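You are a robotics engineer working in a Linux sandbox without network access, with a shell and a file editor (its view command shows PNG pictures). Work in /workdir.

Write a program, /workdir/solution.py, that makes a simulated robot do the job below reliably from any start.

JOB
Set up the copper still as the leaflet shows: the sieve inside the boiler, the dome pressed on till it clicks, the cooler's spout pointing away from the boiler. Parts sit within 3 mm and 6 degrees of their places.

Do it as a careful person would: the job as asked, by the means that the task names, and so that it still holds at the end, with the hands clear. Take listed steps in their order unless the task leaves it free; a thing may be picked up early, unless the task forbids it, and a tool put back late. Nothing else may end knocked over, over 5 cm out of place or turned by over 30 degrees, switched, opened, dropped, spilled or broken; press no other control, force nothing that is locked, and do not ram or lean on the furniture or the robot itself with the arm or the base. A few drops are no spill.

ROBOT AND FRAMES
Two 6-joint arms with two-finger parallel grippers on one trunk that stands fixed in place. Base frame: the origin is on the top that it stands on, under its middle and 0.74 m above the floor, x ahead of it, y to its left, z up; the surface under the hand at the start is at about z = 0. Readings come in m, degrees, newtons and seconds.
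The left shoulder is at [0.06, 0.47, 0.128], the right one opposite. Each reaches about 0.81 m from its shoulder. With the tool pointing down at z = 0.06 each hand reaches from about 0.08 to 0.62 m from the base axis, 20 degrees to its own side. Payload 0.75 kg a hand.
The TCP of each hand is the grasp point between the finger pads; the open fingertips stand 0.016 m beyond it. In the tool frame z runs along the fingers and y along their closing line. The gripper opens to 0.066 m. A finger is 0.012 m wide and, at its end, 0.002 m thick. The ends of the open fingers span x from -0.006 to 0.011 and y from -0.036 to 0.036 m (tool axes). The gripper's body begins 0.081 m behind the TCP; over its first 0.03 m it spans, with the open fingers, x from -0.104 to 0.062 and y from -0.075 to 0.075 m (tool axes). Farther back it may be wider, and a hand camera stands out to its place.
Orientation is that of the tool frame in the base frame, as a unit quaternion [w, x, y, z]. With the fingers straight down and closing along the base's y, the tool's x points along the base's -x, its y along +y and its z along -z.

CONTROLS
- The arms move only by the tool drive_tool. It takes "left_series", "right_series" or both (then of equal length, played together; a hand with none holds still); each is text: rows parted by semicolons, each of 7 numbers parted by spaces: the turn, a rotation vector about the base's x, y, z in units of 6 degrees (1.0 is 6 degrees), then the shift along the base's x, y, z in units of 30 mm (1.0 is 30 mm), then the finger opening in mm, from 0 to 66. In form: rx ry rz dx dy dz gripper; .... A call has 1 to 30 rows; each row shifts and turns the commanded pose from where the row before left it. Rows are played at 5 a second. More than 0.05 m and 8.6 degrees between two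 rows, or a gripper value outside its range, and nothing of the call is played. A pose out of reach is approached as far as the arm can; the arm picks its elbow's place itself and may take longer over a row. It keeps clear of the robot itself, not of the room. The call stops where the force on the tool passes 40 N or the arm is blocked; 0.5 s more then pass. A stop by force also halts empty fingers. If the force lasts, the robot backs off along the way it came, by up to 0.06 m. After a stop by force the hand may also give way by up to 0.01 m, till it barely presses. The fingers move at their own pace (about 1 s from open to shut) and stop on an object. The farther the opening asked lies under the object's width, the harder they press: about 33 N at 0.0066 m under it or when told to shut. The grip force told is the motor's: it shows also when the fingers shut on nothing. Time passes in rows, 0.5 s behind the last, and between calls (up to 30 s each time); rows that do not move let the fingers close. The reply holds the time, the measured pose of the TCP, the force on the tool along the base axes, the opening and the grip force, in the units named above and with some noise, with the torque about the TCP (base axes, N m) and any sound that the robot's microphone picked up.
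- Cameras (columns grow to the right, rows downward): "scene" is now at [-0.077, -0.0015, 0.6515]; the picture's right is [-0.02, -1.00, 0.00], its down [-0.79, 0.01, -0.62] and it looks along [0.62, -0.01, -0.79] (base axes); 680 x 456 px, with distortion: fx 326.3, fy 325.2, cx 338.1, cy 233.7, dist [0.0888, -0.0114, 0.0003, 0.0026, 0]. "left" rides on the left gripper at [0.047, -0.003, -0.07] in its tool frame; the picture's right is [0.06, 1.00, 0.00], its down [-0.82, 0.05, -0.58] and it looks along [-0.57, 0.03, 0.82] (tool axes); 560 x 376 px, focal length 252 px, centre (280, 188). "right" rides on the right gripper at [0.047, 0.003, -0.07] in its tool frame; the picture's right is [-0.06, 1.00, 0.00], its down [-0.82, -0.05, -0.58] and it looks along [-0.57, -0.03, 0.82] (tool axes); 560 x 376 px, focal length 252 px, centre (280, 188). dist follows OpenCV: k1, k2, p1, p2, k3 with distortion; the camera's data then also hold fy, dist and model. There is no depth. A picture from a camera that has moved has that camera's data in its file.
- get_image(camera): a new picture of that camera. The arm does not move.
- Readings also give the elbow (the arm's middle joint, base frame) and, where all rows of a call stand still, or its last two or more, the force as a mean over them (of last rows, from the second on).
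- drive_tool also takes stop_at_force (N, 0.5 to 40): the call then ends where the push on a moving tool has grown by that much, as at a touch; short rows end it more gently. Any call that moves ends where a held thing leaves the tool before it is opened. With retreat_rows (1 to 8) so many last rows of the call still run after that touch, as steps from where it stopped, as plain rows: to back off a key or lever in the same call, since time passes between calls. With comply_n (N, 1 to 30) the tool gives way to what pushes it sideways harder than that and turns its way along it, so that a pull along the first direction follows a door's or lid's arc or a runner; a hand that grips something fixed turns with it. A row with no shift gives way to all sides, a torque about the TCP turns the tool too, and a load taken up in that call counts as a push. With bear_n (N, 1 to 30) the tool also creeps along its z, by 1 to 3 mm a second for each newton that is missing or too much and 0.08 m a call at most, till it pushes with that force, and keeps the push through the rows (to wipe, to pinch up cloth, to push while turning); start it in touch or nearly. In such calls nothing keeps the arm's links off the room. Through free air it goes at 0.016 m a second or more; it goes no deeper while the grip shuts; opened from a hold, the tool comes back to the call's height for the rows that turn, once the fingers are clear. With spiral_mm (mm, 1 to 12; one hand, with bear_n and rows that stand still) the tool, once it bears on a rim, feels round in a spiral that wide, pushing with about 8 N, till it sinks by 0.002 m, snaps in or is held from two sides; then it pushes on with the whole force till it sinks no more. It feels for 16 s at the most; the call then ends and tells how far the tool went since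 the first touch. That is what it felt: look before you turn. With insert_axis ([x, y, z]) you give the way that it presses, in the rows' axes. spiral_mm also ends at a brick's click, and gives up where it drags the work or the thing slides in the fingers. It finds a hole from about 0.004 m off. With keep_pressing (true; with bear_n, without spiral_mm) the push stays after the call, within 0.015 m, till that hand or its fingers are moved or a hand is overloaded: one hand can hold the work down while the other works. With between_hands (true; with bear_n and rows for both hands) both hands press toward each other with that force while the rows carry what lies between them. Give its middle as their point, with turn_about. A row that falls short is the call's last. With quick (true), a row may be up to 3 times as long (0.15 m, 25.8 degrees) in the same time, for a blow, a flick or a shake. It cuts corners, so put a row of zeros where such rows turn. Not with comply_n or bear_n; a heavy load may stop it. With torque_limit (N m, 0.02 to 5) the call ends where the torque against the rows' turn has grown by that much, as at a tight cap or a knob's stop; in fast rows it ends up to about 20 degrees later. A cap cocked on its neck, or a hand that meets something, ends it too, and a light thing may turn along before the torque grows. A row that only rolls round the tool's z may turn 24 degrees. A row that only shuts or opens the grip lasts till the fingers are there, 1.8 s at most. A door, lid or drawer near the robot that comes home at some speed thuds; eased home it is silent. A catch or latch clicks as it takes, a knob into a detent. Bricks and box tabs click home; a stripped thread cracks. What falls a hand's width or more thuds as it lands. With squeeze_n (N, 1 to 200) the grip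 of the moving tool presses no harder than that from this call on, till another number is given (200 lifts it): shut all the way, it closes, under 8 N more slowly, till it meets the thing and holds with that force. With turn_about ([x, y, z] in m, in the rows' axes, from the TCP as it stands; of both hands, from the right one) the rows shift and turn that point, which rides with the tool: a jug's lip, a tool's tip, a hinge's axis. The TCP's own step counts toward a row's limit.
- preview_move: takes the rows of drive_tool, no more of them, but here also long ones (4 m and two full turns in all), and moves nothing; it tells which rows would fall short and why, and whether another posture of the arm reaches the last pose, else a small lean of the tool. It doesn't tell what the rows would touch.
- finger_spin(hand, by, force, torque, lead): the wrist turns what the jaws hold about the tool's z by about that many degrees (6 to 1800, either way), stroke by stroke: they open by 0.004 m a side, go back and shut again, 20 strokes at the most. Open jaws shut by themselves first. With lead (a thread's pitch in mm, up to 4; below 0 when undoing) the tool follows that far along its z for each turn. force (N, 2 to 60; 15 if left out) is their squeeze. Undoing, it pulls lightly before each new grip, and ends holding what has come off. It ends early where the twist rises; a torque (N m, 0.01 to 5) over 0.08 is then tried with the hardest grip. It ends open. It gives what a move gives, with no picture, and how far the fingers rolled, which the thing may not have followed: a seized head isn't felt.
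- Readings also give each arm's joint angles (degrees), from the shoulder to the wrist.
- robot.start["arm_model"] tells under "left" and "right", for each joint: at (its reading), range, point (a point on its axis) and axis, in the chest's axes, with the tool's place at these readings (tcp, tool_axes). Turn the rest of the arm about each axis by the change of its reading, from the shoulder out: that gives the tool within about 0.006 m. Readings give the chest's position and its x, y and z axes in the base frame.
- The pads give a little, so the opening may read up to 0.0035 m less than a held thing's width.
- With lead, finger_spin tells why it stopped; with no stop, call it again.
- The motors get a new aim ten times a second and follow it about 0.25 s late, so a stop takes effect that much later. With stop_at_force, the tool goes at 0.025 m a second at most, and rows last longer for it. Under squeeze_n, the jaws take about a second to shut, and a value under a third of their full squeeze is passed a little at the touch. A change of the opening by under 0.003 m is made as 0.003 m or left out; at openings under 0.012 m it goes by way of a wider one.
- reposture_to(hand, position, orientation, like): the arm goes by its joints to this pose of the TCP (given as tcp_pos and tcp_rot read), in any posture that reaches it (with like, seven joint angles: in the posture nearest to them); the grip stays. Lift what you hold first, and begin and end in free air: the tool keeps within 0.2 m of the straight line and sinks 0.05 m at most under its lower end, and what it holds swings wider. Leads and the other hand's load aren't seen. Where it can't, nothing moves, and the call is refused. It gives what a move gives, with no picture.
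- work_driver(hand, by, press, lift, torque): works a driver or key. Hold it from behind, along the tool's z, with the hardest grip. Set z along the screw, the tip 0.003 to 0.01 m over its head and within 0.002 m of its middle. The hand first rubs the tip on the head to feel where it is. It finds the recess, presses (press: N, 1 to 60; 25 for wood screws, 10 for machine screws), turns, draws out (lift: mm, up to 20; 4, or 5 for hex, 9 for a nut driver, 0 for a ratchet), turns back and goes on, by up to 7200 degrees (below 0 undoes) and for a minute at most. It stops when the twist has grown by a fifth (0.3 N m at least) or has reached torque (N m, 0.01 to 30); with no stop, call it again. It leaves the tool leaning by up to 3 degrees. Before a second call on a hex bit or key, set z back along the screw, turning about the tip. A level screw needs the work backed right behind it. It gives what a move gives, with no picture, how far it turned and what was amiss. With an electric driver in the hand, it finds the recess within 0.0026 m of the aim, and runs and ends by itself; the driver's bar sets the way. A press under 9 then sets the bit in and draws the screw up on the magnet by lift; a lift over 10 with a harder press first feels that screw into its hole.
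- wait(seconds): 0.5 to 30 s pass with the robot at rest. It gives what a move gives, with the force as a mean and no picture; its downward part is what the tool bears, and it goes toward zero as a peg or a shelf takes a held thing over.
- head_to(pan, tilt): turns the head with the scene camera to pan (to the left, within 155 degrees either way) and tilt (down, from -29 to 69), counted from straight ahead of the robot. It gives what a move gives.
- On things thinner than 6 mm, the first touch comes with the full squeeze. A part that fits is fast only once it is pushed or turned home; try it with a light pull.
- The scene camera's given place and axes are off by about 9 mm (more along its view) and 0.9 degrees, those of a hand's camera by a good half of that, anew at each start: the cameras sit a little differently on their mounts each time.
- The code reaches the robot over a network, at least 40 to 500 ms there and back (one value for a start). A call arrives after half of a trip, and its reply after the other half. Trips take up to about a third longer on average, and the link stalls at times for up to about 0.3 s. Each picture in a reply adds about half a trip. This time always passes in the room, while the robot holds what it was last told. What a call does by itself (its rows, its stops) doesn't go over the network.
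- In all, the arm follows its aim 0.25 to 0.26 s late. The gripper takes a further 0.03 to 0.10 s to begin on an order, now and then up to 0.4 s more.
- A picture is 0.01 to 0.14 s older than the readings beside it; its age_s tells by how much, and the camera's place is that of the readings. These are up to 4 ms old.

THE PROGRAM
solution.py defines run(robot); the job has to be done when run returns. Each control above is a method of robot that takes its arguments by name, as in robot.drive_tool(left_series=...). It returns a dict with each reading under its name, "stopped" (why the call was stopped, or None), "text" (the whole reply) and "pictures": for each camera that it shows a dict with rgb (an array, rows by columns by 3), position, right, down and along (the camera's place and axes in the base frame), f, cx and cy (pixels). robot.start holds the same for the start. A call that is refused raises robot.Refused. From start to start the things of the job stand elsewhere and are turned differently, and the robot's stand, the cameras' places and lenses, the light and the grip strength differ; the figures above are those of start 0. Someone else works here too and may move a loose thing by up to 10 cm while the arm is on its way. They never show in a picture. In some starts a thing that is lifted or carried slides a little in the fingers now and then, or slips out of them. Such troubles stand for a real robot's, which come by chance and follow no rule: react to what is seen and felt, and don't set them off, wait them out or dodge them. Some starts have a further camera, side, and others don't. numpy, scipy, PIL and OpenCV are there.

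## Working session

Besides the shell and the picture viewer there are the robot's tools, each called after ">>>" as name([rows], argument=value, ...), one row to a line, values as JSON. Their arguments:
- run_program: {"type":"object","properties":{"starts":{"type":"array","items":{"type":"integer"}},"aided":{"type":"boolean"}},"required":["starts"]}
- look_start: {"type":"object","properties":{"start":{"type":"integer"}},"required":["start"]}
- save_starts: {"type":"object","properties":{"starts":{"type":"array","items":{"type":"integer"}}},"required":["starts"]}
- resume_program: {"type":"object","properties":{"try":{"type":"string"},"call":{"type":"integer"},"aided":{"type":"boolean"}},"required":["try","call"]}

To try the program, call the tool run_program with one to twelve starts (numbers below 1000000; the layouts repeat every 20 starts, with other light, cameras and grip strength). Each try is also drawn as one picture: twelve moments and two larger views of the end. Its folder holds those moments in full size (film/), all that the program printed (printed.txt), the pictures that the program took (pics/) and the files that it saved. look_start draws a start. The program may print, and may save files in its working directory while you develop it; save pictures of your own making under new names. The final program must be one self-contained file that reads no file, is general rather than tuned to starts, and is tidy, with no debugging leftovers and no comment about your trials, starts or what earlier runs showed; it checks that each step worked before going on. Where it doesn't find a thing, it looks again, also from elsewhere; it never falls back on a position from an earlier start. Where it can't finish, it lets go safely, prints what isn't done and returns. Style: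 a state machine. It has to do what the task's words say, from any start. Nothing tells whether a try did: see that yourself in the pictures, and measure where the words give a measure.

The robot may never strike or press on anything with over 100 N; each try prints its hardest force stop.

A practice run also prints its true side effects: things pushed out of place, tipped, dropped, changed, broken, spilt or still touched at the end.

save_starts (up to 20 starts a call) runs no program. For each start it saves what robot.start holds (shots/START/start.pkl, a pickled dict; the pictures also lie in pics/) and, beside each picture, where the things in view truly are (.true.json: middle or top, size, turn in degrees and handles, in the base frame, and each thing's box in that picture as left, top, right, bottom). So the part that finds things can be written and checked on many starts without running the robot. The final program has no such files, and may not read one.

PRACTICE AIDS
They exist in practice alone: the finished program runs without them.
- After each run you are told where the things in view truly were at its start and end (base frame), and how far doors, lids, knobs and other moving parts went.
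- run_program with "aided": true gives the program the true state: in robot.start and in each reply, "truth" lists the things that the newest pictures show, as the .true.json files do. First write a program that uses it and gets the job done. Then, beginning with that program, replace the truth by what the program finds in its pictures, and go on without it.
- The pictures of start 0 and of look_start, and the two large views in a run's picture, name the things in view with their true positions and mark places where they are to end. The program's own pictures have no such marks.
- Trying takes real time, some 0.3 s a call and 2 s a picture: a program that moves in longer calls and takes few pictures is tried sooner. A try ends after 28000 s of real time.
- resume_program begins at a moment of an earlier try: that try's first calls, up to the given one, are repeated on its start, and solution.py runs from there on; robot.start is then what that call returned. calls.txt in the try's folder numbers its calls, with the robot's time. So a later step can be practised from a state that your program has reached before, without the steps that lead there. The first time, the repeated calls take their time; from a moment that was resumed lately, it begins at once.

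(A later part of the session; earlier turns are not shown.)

```bash
cd /workdir && wc -l src/*.py && ls dev runs | head -100
```

```text
   117 src/a_head.py
   259 src/b_solids.py
   146 src/c_things.py
   303 src/d_vision.py
    79 src/e_arms.py
   174 src/f_belief.py
   260 src/g_plan.py
   140 src/h_drive.py
   197 src/i_look.py
   293 src/j_job.py
  1968 total
dev:
an1.py
an2.py
an3.py
an4.py
ard.py
armfit.py
ba.py
build.py
ed.py
fitfinger.py
initposes.py
lay.py
lib.py
logs.py
mont.py
old
par.json
pp.sh
refine.py
rl.py
showba.py
shp.py
sum.sh
t1.py
t2.py
t3.py
t4.py
t5.py
t6.py
tail.py
x_joint.py
x_truth.py
xlib.py

runs:
002_start1
003_start1
004_start1
004_start21
005_start13
005_start17
005_start19
005_start26
005_start3
005_start35
005_start7
005_start9
006_start3
007_start0
008_start0
009_start0
010_start0
011_start3
012_start2
012_start3
012_start4
013_start2
013_start3
013_start4
```

```bash
cd /workdir && cat src/a_head.py src/b_solids.py src/c_things.py
```

```text
"""Sets up the copper still with two arms, guided by the three cameras.

The parts' outlines are fitted to the edges in the pictures. One Kalman filter holds where
the parts are, how each held part sits in its hand, and how far arms and cameras are from
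their readings. A state machine takes the parts through the leaflet's steps in order.

Lengths are in metres, except in the shape tables, which are in millimetres.
"""
import collections
import copy
import functools
import itertools
from typing import NamedTuple

import cv2
import numpy as np
from scipy.sparse.csgraph import dijkstra
from scipy.spatial import ConvexHull
from scipy.spatial.transform import Rotation

MM = 0.001
DEG = np.pi / 180
UP = np.array([0.0, 0.0, 1.0])
HANDS = ("left", "right")
OTHER = {"left": "right", "right": "left"}


# ---------------------------------------------------------------- poses

def unit(v):
    return v / np.maximum(np.linalg.norm(v, axis=-1, keepdims=True), 1e-12)


def norm(v):
    return float(np.linalg.norm(v))


def dot(a, b):
    return np.einsum("...i,...i->...", a, b)


def wrap(angle):
    return (angle + np.pi) % (2 * np.pi) - np.pi


def rot(vector):
    return cv2.Rodrigues(np.asarray(vector, float))[0]


def rotvec(matrix):
    return Rotation.from_matrix(matrix[:3, :3]).as_rotvec()


def rot_x(a):
    c, s = np.cos(a), np.sin(a)
    return np.array([[1, 0, 0], [0, c, -s], [0, s, c]])


def rot_y(a):
    c, s = np.cos(a), np.sin(a)
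    return np.array([[c, 0, s], [0, 1, 0], [-s, 0, c]])


def rot_z(a):
    c, s = np.cos(a), np.sin(a)
    return np.array([[c, -s, 0], [s, c, 0], [0, 0, 1]])


def pose(position=(0, 0, 0), axes=None):
    result = np.eye(4)
    result[:3, 3] = position
    if axes is not None:
        result[:3, :3] = axes
    return result


def inverse(frame):
    return pose(-frame[:3, :3].T @ frame[:3, 3], frame[:3, :3].T)


def carry(frame, points):
    return np.asarray(points) @ frame[:3, :3].T + frame[:3, 3]


def shifted(frame, shift):
    return pose(frame[:3, 3] + shift, frame[:3, :3])


def nudged(frame, step):
    """The frame shifted by step[:3] and turned about its own origin by step[3:]."""
    return pose(frame[:3, 3] + step[:3], rot(step[3:]) @ frame[:3, :3])


def between(start, end):
    """The step for which nudged(start, step) is end."""
    return np.r_[end[:3, 3] - start[:3, 3], rotvec(end[:3, :3] @ start[:3, :3].T)]


def lever(arm):
    """Maps the step of a frame to the step of a frame fixed to it, `arm` away."""
    result = np.eye(6)
    result[:3, 3:] = [[0, arm[2], -arm[1]], [-arm[2], 0, arm[0]], [arm[1], -arm[0], 0]]
    return result


def heading(frame):
    return float(np.arctan2(frame[1, 0], frame[0, 0]))


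def lean(frame):
    return float(np.arccos(np.clip(frame[2, 2], -1, 1)))


def doubts(shift, turn):
    """The covariance of a frame's step, from deviations in mm and degrees (one for all axes, or three)."""
    return np.diag(np.r_[np.broadcast_to(shift, 3) * MM, np.broadcast_to(turn, 3) * DEG] ** 2)



# ---------------------------------------------------------------- solids

TABLE, WOOD, IRON, COPPER, BRASS, STEEL, WHITE, ROBOT = range(8)
SKIN = 0.4 * MM     # solids are this much thinner to a ray, so that none hides its own outline


def spread(length, pitch=1.0):
    """Evenly spaced shares of a length."""
    count = max(1, int(length / pitch + 0.37))
    return (np.arange(count) + 0.5) / count


def circle(radius, pitch=1.0):
    angle = spread(2 * np.pi * radius, pitch) * 2 * np.pi
    return np.c_[np.cos(angle), np.sin(angle), 0 * angle]


def box_corners(low, high):
    return np.array(list(itertools.product(*zip(low, high))), float)


def clip_rays(planes, eye, rays):
    """Where rays enter and leave the convex solid given by its planes."""
    height = planes[:, :3] @ eye + planes[:, 3]
    rate = rays @ planes[:, :3].T
    reach = -height / np.where(np.abs(rate) < 1e-9, 1e-9, rate)
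    enter = np.where(rate <= -1e-9, reach, 0).max(axis=1)
    leave = np.where(rate > -1e-9, reach, np.inf).min(axis=1)
    return np.maximum(enter, 0), leave


class Solid:
    """A piece of a shape.

    edges: rows of point, tangent, the two faces' normals and whether it shows as a crease.
    rounds: rows of axis point, axis, radius and the normal's radial and axial share; the
    outline of these surfaces slides with the point of view.
    balls: rows of point and radius that stand in for the solid when it moves.
    """

    def __init__(self, material):
        self.material = material
        self.edges, self.rounds, self.balls = np.zeros((0, 13)), np.zeros((0, 9)), np.zeros((0, 4))

    def add_edges(self, points, tangent, first, second, crease):
        columns = [np.broadcast_to(c, points.shape) for c in (points * MM, tangent, first, second)]
        self.edges = np.vstack([self.edges, np.c_[np.hstack(columns), np.full(len(points), crease)]])

    def add_rounds(self, points, axis, radii, normal):
        count = len(points)
        rows = np.c_[points * MM, np.tile(axis, (count, 1)), radii * MM, np.tile(normal, (count, 1))]
        self.rounds = np.vstack([self.rounds, rows])

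    def add_balls(self, points, radius=0):
        self.balls = np.vstack([self.balls, np.c_[points, np.full(len(points), radius)] * MM])


class Lathe(Solid):
    """A turned solid. Its (radius, height) profile runs outward, up, inward and down;
    a third entry marks a corner that always shows as a line (1), or never (0)."""
    CELL = 0.2

    def __init__(self, material, profile, x=0.0):
        super().__init__(material)
        corners = np.array([c[:2] for c in profile], float)
        sides = np.roll(corners, -1, axis=0) - corners
        normals = unit(np.c_[sides[:, 1], -sides[:, 0]])
        for k, (r, z) in enumerate(corners):
            before, after, mark = normals[k - 1], normals[k], profile[k][2:]
            if r > 0 and (mark or before[0] * after[1] > before[1] * after[0]):
                self.add_balls(circle(r, 2 + r / 4) * r + [x, 0, z])
                if mark != (0,):
                    out = circle(r)
                    self.add_edges(out * r + [x, 0, z], np.cross(UP, out), out * before[0] + UP * before[1],
                                   out * after[0] + UP * after[1], bool(mark))
            if abs(after[0]) > 0.05 and r + sides[k, 0] / 2 > 0:
                along = corners[k] + np.outer(spread(norm(sides[k])), sides[k])
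                self.add_rounds(np.outer(along[:, 1], UP) + [x, 0, 0], UP, along[:, 0], after)
                for r, z in along[14:-7:14] if after[0] > 0 else ():
                    self.add_balls(circle(r, 2 + r / 4) * r + [x, 0, z])
        radius, low, high = corners[:, 0].max(), corners[:, 1].min(), corners[:, 1].max()
        self.origin = np.array([x, 0, low - 1]) * MM
        self.corners = box_corners((x - radius, -radius, low), (x + radius, radius, high)) * MM
        self.planes = np.unique(ConvexHull(self.corners).equations.round(9), axis=0)
        section = np.zeros((int((high - low + 2) / self.CELL), int((radius + 1) / self.CELL)), np.uint8)
        cv2.fillPoly(section, [np.round((corners - [0, low - 1]) / self.CELL).astype(np.int32)], 1)
        self.section = cv2.erode(section, cv2.getStructuringElement(cv2.MORPH_ELLIPSE, (5, 5))) > 0
        self.field = cv2.distanceTransform(1 - section, cv2.DIST_L2, 5)

    def hit(self, eye, rays):
        enter, leave = clip_rays(self.planes, eye, rays)
        result = np.full(len(rays), np.inf)
        chosen = np.flatnonzero(enter < leave)
        if len(chosen):
            span = (leave - enter)[chosen]
            steps = np.linspace(0, 1, int(span.max() / (1.2 * MM)) + 2)
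            depth = (enter[chosen, None] + span[:, None] * steps).astype(np.float32)
            start, ray = (eye - self.origin).astype(np.float32), rays[chosen].astype(np.float32)
            x, y, z = (start[k] + ray[:, k, None] * depth for k in range(3))
            scale = np.float32(1 / (self.CELL * MM))
            column = np.minimum((np.sqrt(x * x + y * y) * scale + 0.5).astype(int), self.section.shape[1] - 1)
            inside = self.section[(z * scale + 0.5).astype(int), column]
            result[chosen] = np.where(inside, depth, np.inf).min(axis=1)
        return result

    def distance(self, points):
        x, y, z = (points - self.origin).T / (self.CELL * MM)
        cells = np.array([z, np.hypot(x, y)])
        nearest = np.clip(cells, 0, np.array(self.field.shape)[:, None] - 1)
        within = self.field[tuple((nearest + 0.5).astype(int))]
        return np.sqrt(within ** 2 + ((cells - nearest) ** 2).sum(axis=0)) * self.CELL * MM


class Disc(Solid):
    """A round patch of colour that faces up and takes no room."""

    def __init__(self, material, radius, height):
        super().__init__(material)
        out = circle(radius)
        self.add_edges(out * radius + height * UP, np.cross(UP, out), UP, 1e-3 * out - UP, False)
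        self.corners = self.edges[:1, :3]

    def hit(self, eye, rays):
        return np.full(len(rays), np.inf)

    def distance(self, points):
        return np.full(len(points), np.inf)


class Tube(Solid):
    """A round bar along a line of points."""

    def __init__(self, material, points, radius, outlined=True):
        super().__init__(material)
        points = np.array(points, float)
        self.bars = [(a * MM, unit(b - a), norm(b - a) * MM) for a, b in zip(points, points[1:])]
        self.radius = radius * MM
        self.corners = box_corners(points.min(axis=0) - radius, points.max(axis=0) + radius) * MM
            self.add_balls(np.linspace(a, b, int(norm(b - a) / radius) + 2), radius)
            if outlined:
                along = a + np.outer(spread(norm(b - a)), b - a)
                self.add_rounds(along, unit(b - a), np.full(len(along), radius), (1, 0))

    def hit(self, eye, rays):
        result = np.full(len(rays), np.inf)
        for start, axis, length in self.bars:
            offset, slant = start - eye, rays @ axis
            along = np.clip((slant * (rays @ offset) - offset @ axis) / np.maximum(1 - slant ** 2, 1e-9), 0, length)
            nearest = offset + np.outer(along, axis)
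            depth = dot(nearest, rays)
            inside = (self.radius - SKIN) ** 2 - (dot(nearest, nearest) - depth ** 2)
            result = np.minimum(result, np.where((inside > 0) & (depth > 0), depth - np.sqrt(np.abs(inside)), np.inf))
        return result

    def distance(self, points):
        offsets = [points - start - np.outer(np.clip((points - start) @ axis, 0, length), axis)
                   for start, axis, length in self.bars]
        return np.sqrt(np.min([dot(offset, offset) for offset in offsets], axis=0)) - self.radius


class Block(Solid):
    """The convex hull of some corners."""

    def __init__(self, material, corners, outlined=True):
        super().__init__(material)
        corners = np.array(corners, float)
        hull = ConvexHull(corners)
        self.corners = corners * MM
        self.planes = np.unique(hull.equations.round(9), axis=0) * [1, 1, 1, MM]
        self.add_balls(corners)
        for face, neighbours in enumerate(hull.neighbors):
            for other in neighbours[neighbours > face]:
                first, second = hull.equations[[face, other], :3]
                a, b = corners[np.intersect1d(hull.simplices[face], hull.simplices[other])]
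                self.add_balls(a + np.outer(spread(norm(b - a), 9), b - a))
                if outlined and first @ second < 0.999:
                    self.add_edges(a + np.outer(spread(norm(b - a)), b - a), unit(b - a), first, second, False)

    def hit(self, eye, rays):
        enter, leave = clip_rays(self.planes + [0, 0, 0, SKIN], eye, rays)
        return np.where(enter < leave, enter, np.inf)

    def distance(self, points):
        return (self.planes[:, :3] @ points.T + self.planes[:, 3:]).max(axis=0)


class Shape:
    """A rigid thing made of solids."""

    def __init__(self, *solids):
        self.solids = solids
        self.edges = np.vstack([s.edges for s in solids])
        self.rounds = np.vstack([s.rounds for s in solids])
        self.balls = np.vstack([s.balls for s in solids])
        self.materials = np.concatenate([np.full(len(s.edges), s.material) for s in solids]
                                        + 2 * [np.full(len(s.rounds), s.material) for s in solids])
        corners = np.vstack([s.corners for s in solids])
        self.middle = (corners.min(axis=0) + corners.max(axis=0)) / 2
        self.radius = (np.linalg.norm(self.balls[:, :3] - self.middle, axis=1) + self.balls[:, 3]).max() + MM

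    def outline(self, eye):
        """Sample numbers, points, tangents, outward directions and crease flags, as seen from eye."""
        e, r = self.edges, self.rounds
        view = eye - e[:, :3]
        first, second = dot(view, e[:, 6:9]) > 0, dot(view, e[:, 9:12]) > 0
        crease = first & second & (e[:, 12] > 0)
        shown = np.flatnonzero((first != second) | crease)
        e = e[shown]
        pieces = [(shown, e[:, :3], e[:, 3:6], e[:, 6:9] + e[:, 9:12], crease[shown])]
        view, axis = eye - r[:, :3], r[:, 3:6]
        height = dot(view, axis)
        flat = view - axis * height[:, None]
        cosine = (r[:, 6] - r[:, 8] * height / r[:, 7]) / np.maximum(np.linalg.norm(flat, axis=1), 1e-9)
        shown = np.flatnonzero(np.abs(cosine) < 1)
        r, axis, flat, cosine = r[shown], axis[shown], unit(flat[shown]), cosine[shown, None]
        for k, side in enumerate((1, -1)):
            out = flat * cosine + side * np.cross(axis, flat) * np.sqrt(1 - cosine ** 2)
            pieces.append((shown + len(self.edges) + k * len(self.rounds), r[:, :3] + out * r[:, 6:7],
                           axis * r[:, 7:8] - out * r[:, 8:9], out * r[:, 7:8] + axis * r[:, 8:9],
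                           np.zeros(len(r), bool)))
        return [np.concatenate(column) for column in zip(*pieces)]

    def hit(self, eye, rays):
        """Distance to the first surface along each ray, and its material."""
        depth, material = np.full(len(rays), np.inf), np.full(len(rays), TABLE)
        offset = self.middle - eye
        near = np.flatnonzero(offset @ offset - np.maximum(rays @ offset, 0) ** 2 < self.radius ** 2)
        for solid in self.solids if len(near) else ():
            found = solid.hit(eye, rays[near])
            closer = found < depth[near]
            depth[near[closer]], material[near[closer]] = found[closer], solid.material
        return depth, material

    def distance(self, points):
        return np.min([solid.distance(points) for solid in self.solids], axis=0)

    def lowest(self, frames):
        """The height of the lowest point, for one frame or many."""
        return (frames[..., 2, :3] @ self.balls[:, :3].T - self.balls[:, 3]).min(axis=-1) + frames[..., 2, 3]


def gaps(movers, shape, frame, enough=0.04):
    """How near the movers, each a shape with a series of frames, come to a body at each of their frames."""
    result, back = np.full(len(movers[0][1]), enough), inverse(frame)
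    middle = carry(frame, shape.middle)
    for mover, frames in movers:
        middles = frames[:, :3, :3] @ mover.middle + frames[:, :3, 3]
        near = np.flatnonzero(dot(middles - middle, middles - middle) < (mover.radius + shape.radius + enough) ** 2)
        if len(near):
            near = near[shape.distance(carry(back, middles[near])) < mover.radius + enough]
        if len(near):
            local = back @ frames[near]
            points = mover.balls[:, :3] @ local[:, :3, :3].transpose(0, 2, 1) + local[:, None, :3, 3]
            found = shape.distance(points.reshape(-1, 3)).reshape(len(near), -1) - mover.balls[:, 3]
            result[near] = np.minimum(result[near], found.min(axis=1))
    return result


# ---------------------------------------------------------------- the things of the job

def board(length, width, height, bevel):
    x, y = length / 2, width / 2
    return Block(WOOD, np.vstack([box_corners((-x, -y, bevel), (x, y, height - bevel)),
                                  box_corners((bevel - x, bevel - y, 0), (x - bevel, y - bevel, height))]))


def post(radius, bore, floor, height, x=0.0):
    return Lathe(WOOD, [(0, 10), (radius, 10), (radius, height), (bore, height), (bore, floor), (0, floor)], x)


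def slab(width, section):
    return [(x, y, z) for x in (-width / 2, width / 2) for y, z in section]


RING, PEDESTAL = -70, 85    # along the base
LEG = (PEDESTAL - RING) / 2

SHAPES = {
    "leaflet": Shape(
        Block(WHITE, slab(420, [(-96.5, 2), (-93, 0), (42, 263), (38.5, 265)])),
        Block(WOOD, slab(400, [(-90, 0), (96.5, 0), (20, 215)]), outlined=False)),
    "base": Shape(
        board(270, 130, 18, 2),
        Lathe(IRON, [(23.5, 18), (36.5, 18), (36.5, 22), (35.5, 23), (24.5, 23), (23.5, 22)], RING),
        Lathe(IRON, [(0, 18), (23.5, 18), (14.3, 27), (14.3, 46), (32, 58), (32, 70), (30.4, 70), (29.6, 69), (29.6, 62),
                     (0, 62)], PEDESTAL)),
    "rest": Shape(board(205, 60, 12, 1), post(11, 6.5, 59, 73, -LEG), post(11, 6.5, 14, 28, LEG)),
    "stand": Shape(board(50, 50, 12, 1), post(8, 3.8, 14, 28)),
    "burner": Shape(
        Lathe(BRASS, [(0, 0), (21.7, 0), (22.8, 1.4), (22.8, 19), (7, 25), (7, 29), (0, 29)]),
        Lathe(WHITE, [(0, 28), (3, 28), (3, 35), (0, 35)])),
    "trivet": Shape(
        Lathe(IRON, [(37.4, 0), (41, 0), (41, 10), (37.4, 10)]),
        Lathe(IRON, [(37.4, 40), (41, 40), (41, 50), (38.4, 50), (37.4, 49)]),
        *[Block(IRON, box_corners((37.4, -4.6, 9), (40.8, 4.6, 41)) @ rot_z(angle * DEG).T)
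          for angle in (45, 135, 225, 315)]),
    "boiler": Shape(
        Lathe(COPPER, [(0, 0), (34.6, 0), (41.9, 5.2), (46.4, 12.2), (49.2, 21.2), (48.8, 30.2), (45, 38.2), (38.4, 47.2),
                       (28.5, 54.2), (24.2, 56.9), (24.2, 76, 1), (21.3, 76, 1), (20.3, 75), (20.3, 60), (0, 60)])),
    "sieve": Shape(
        Disc(IRON, 14.6, 21.9),
        Lathe(STEEL, [(0, 0), (15.8, 0), (16.8, 1), (16.8, 20.3), (19.8, 20.3), (19.8, 21.9), (14.6, 21.9, 0), (14.6, 2),
                      (2.5, 2), (2.5, 33.9), (5.9, 33.9), (5.9, 46), (5, 47), (0, 47)])),
    "dome": Shape(
        Lathe(COPPER, [(0, 0), (18.4, 0), (19.4, 1), (19.4, 8.2), (24.7, 8.2), (28, 14.8), (28.5, 21.8), (25.1, 28.8),
                       (18, 34.8), (10.8, 40.8), (8.9, 46.8), (8.9, 60, 1), (6.5, 60, 1), (5.7, 59), (5.7, 46), (0, 46)])),
    "cooler": Shape(
        Lathe(COPPER, [(0, 0), (27, 0), (28.6, 1.8), (28.6, 70), (25.5, 70, 1), (25.5, 62), (8.9, 62), (8.9, 84, 1),
                       (6.5, 84, 1), (5.7, 83), (5.7, 70), (0, 70)]),
        Tube(COPPER, [(28, 0, 17.8), (48.4, 0, 17.8), (53.5, 0, 12.2)], 3.1)),
    "pipe": Shape(
        Tube(COPPER, [(3 - LEG, 0, 77), (-37.3, 0, 81), (69.8, 0, 49), (LEG, 0, 38.8), (LEG, 0, 20)], 4.9),
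        Lathe(COPPER, [(0, 45), (4.3, 45), (4.9, 45.6), (4.9, 85), (0, 85)], -LEG),
        Lathe(COPPER, [(0, 0), (4.3, 0), (4.9, 0.6), (4.9, 20), (0, 21)], LEG),
        Lathe(BRASS, [(0, 84), (6.4, 84), (6.4, 101), (4, 101, 1), (3.1, 100), (3.1, 87), (0, 87)], -LEG)),
    "thermometer": Shape(
        Disc(WHITE, 14.9, 28),
        Lathe(STEEL, [(0, 0), (2, 0), (2.5, 0.6), (2.5, 18), (15, 18), (15, 28, 0), (0, 28)])),
}


def around(count):
    return np.array([pose(axes=rot_z(2 * np.pi * k / count)) for k in range(count)])


def pinches_around(height, radius=0.0):
    """Places to pinch a round part; the fingers close along y, across its axis or on its wall."""
    places = around(24) @ pose((0, radius * MM, height * MM))
    return np.concatenate([places @ half for half in around(2)]) if radius else places


def pinches_on_pipe():
    """Places on its long run, and on either leg."""
    start, axis, length = SHAPES["pipe"].solids[0].bars[1]
    run = [pose(start + axis * share * length, rot(axis * roll * DEG)) @ half
           for share in (0.25, 0.45, 0.65) for roll in (-90, -45, -30, -15, 0, 15, 30, 45, 90) for half in around(2)]
    return np.concatenate([run, pose((-LEG * MM, 0, 0)) @ pinches_around(94), pose((LEG * MM, 0, 0)) @ pinches_around(29)])


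class Seat(NamedTuple):
    mates: tuple    # each: the thing that carries the part, a point on that thing, and the part's point that lies there
    depth: float    # how far the part sinks in
    spins: int      # how many headings of the part are as good as each other


class Hold(NamedTuple):
    pinches: np.ndarray
    width: float
    weight: float   # N


ANY = 24
ORIGIN = (0, 0, 0)
SEATS = {   # in the leaflet's order
    "burner": Seat((("base", (RING, 0, 18), ORIGIN),), 5, ANY),
    "trivet": Seat((("base", (RING, 0, 18), ORIGIN),), 5, 4),
    "boiler": Seat((("trivet", (0, 0, 45), ORIGIN),), 5, ANY),
    "sieve": Seat((("boiler", (0, 0, 44), ORIGIN),), 32, ANY),
    "dome": Seat((("boiler", (0, 0, 68), ORIGIN),), 8, ANY),
    "cooler": Seat((("base", (PEDESTAL, 0, 62), ORIGIN),), 8, 1),
    "pipe": Seat((("dome", (0, 0, 46), (-LEG, 0, 45)), ("cooler", (0, 0, 70), (LEG, 0, 0))), 14, 1),
    "thermometer": Seat((("pipe", (-LEG, 0, 87), ORIGIN),), 14, ANY),
}
ON_TABLE, LYING = Seat((), 0, ANY), Seat((), 0, 0)
IN_STAND = Seat((("stand", (0, 0, 14), ORIGIN),), 14, ANY)
IN_REST = Seat((("rest", (-LEG, 0, 59), (-LEG, 0, 45)), ("rest", (LEG, 0, 14), (LEG, 0, 0))), 14, 1)
HOLDS = {
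    "burner": Hold(pinches_around(15), 45, 1.0),
    "trivet": Hold(pinches_around(46, 39.2), 3.6, 1.3),
    "boiler": Hold(pinches_around(68), 48, 3.0),
    "sieve": Hold(pinches_around(42), 12, 0.3),
    "dome": Hold(pinches_around(54), 18, 0.9),
    "cooler": Hold(pinches_around(78), 18, 2.0),
    "pipe": Hold(pinches_on_pipe(), 11, 0.7),
    "thermometer": Hold(pinches_around(25), 30, 0.2),
}
PERIODS = {"leaflet": 360, "base": 360, "rest": 360, "stand": 90, "trivet": 90, "cooler": 360, "pipe": 360}


def headings(name, pitch=15):
    """Turns about its own axis that show a thing differently."""
    return np.array([pose(axes=rot_z(angle * DEG)) for angle in range(0, PERIODS.get(name, 1), pitch)])


def upright_stances(name):
    """The frames in which a thing stands ready; the pipe lies in its rest, and the leaflet faces the robot."""
    frames = pose((0, 0, 14 * MM * (name == "pipe"))) @ headings(name, 120 if name == "cooler" else 15)
    return frames[frames[:, 0, 1] > 0.6] if name == "leaflet" else frames


def fallen_stances(name):
    """The frames in which a part may come to lie on the table."""
    shape = SHAPES[name]
    section = np.c_[np.linalg.norm(shape.balls[:, :2], axis=1), shape.balls[:, 2]][shape.balls[:, 3] == 0]
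    hull = ConvexHull(np.r_[section, section * [-1, 1]].round(5))
    wide = np.linalg.norm(np.diff(hull.points[hull.simplices], axis=1)[:, 0], axis=1) > 9.5 * MM
    turns = [rot_y(-np.arctan2(abs(out), -up)) for out, up, _ in hull.equations[wide] if out > -1e-6 and up > -0.8]
    if name == "pipe":
        turns = [rot_y(-np.pi / 2) @ rot_z(side * np.pi / 2) for side in (1, -1)]
    if name == "trivet":
        turns = [rot_y(-np.pi / 2) @ rot_z(angle * DEG) for angle in (0, 30, 60)]
    return np.concatenate([around(18) @ pose(-shape.lowest(pose(axes=turn)) * UP, turn) for turn in turns])
```

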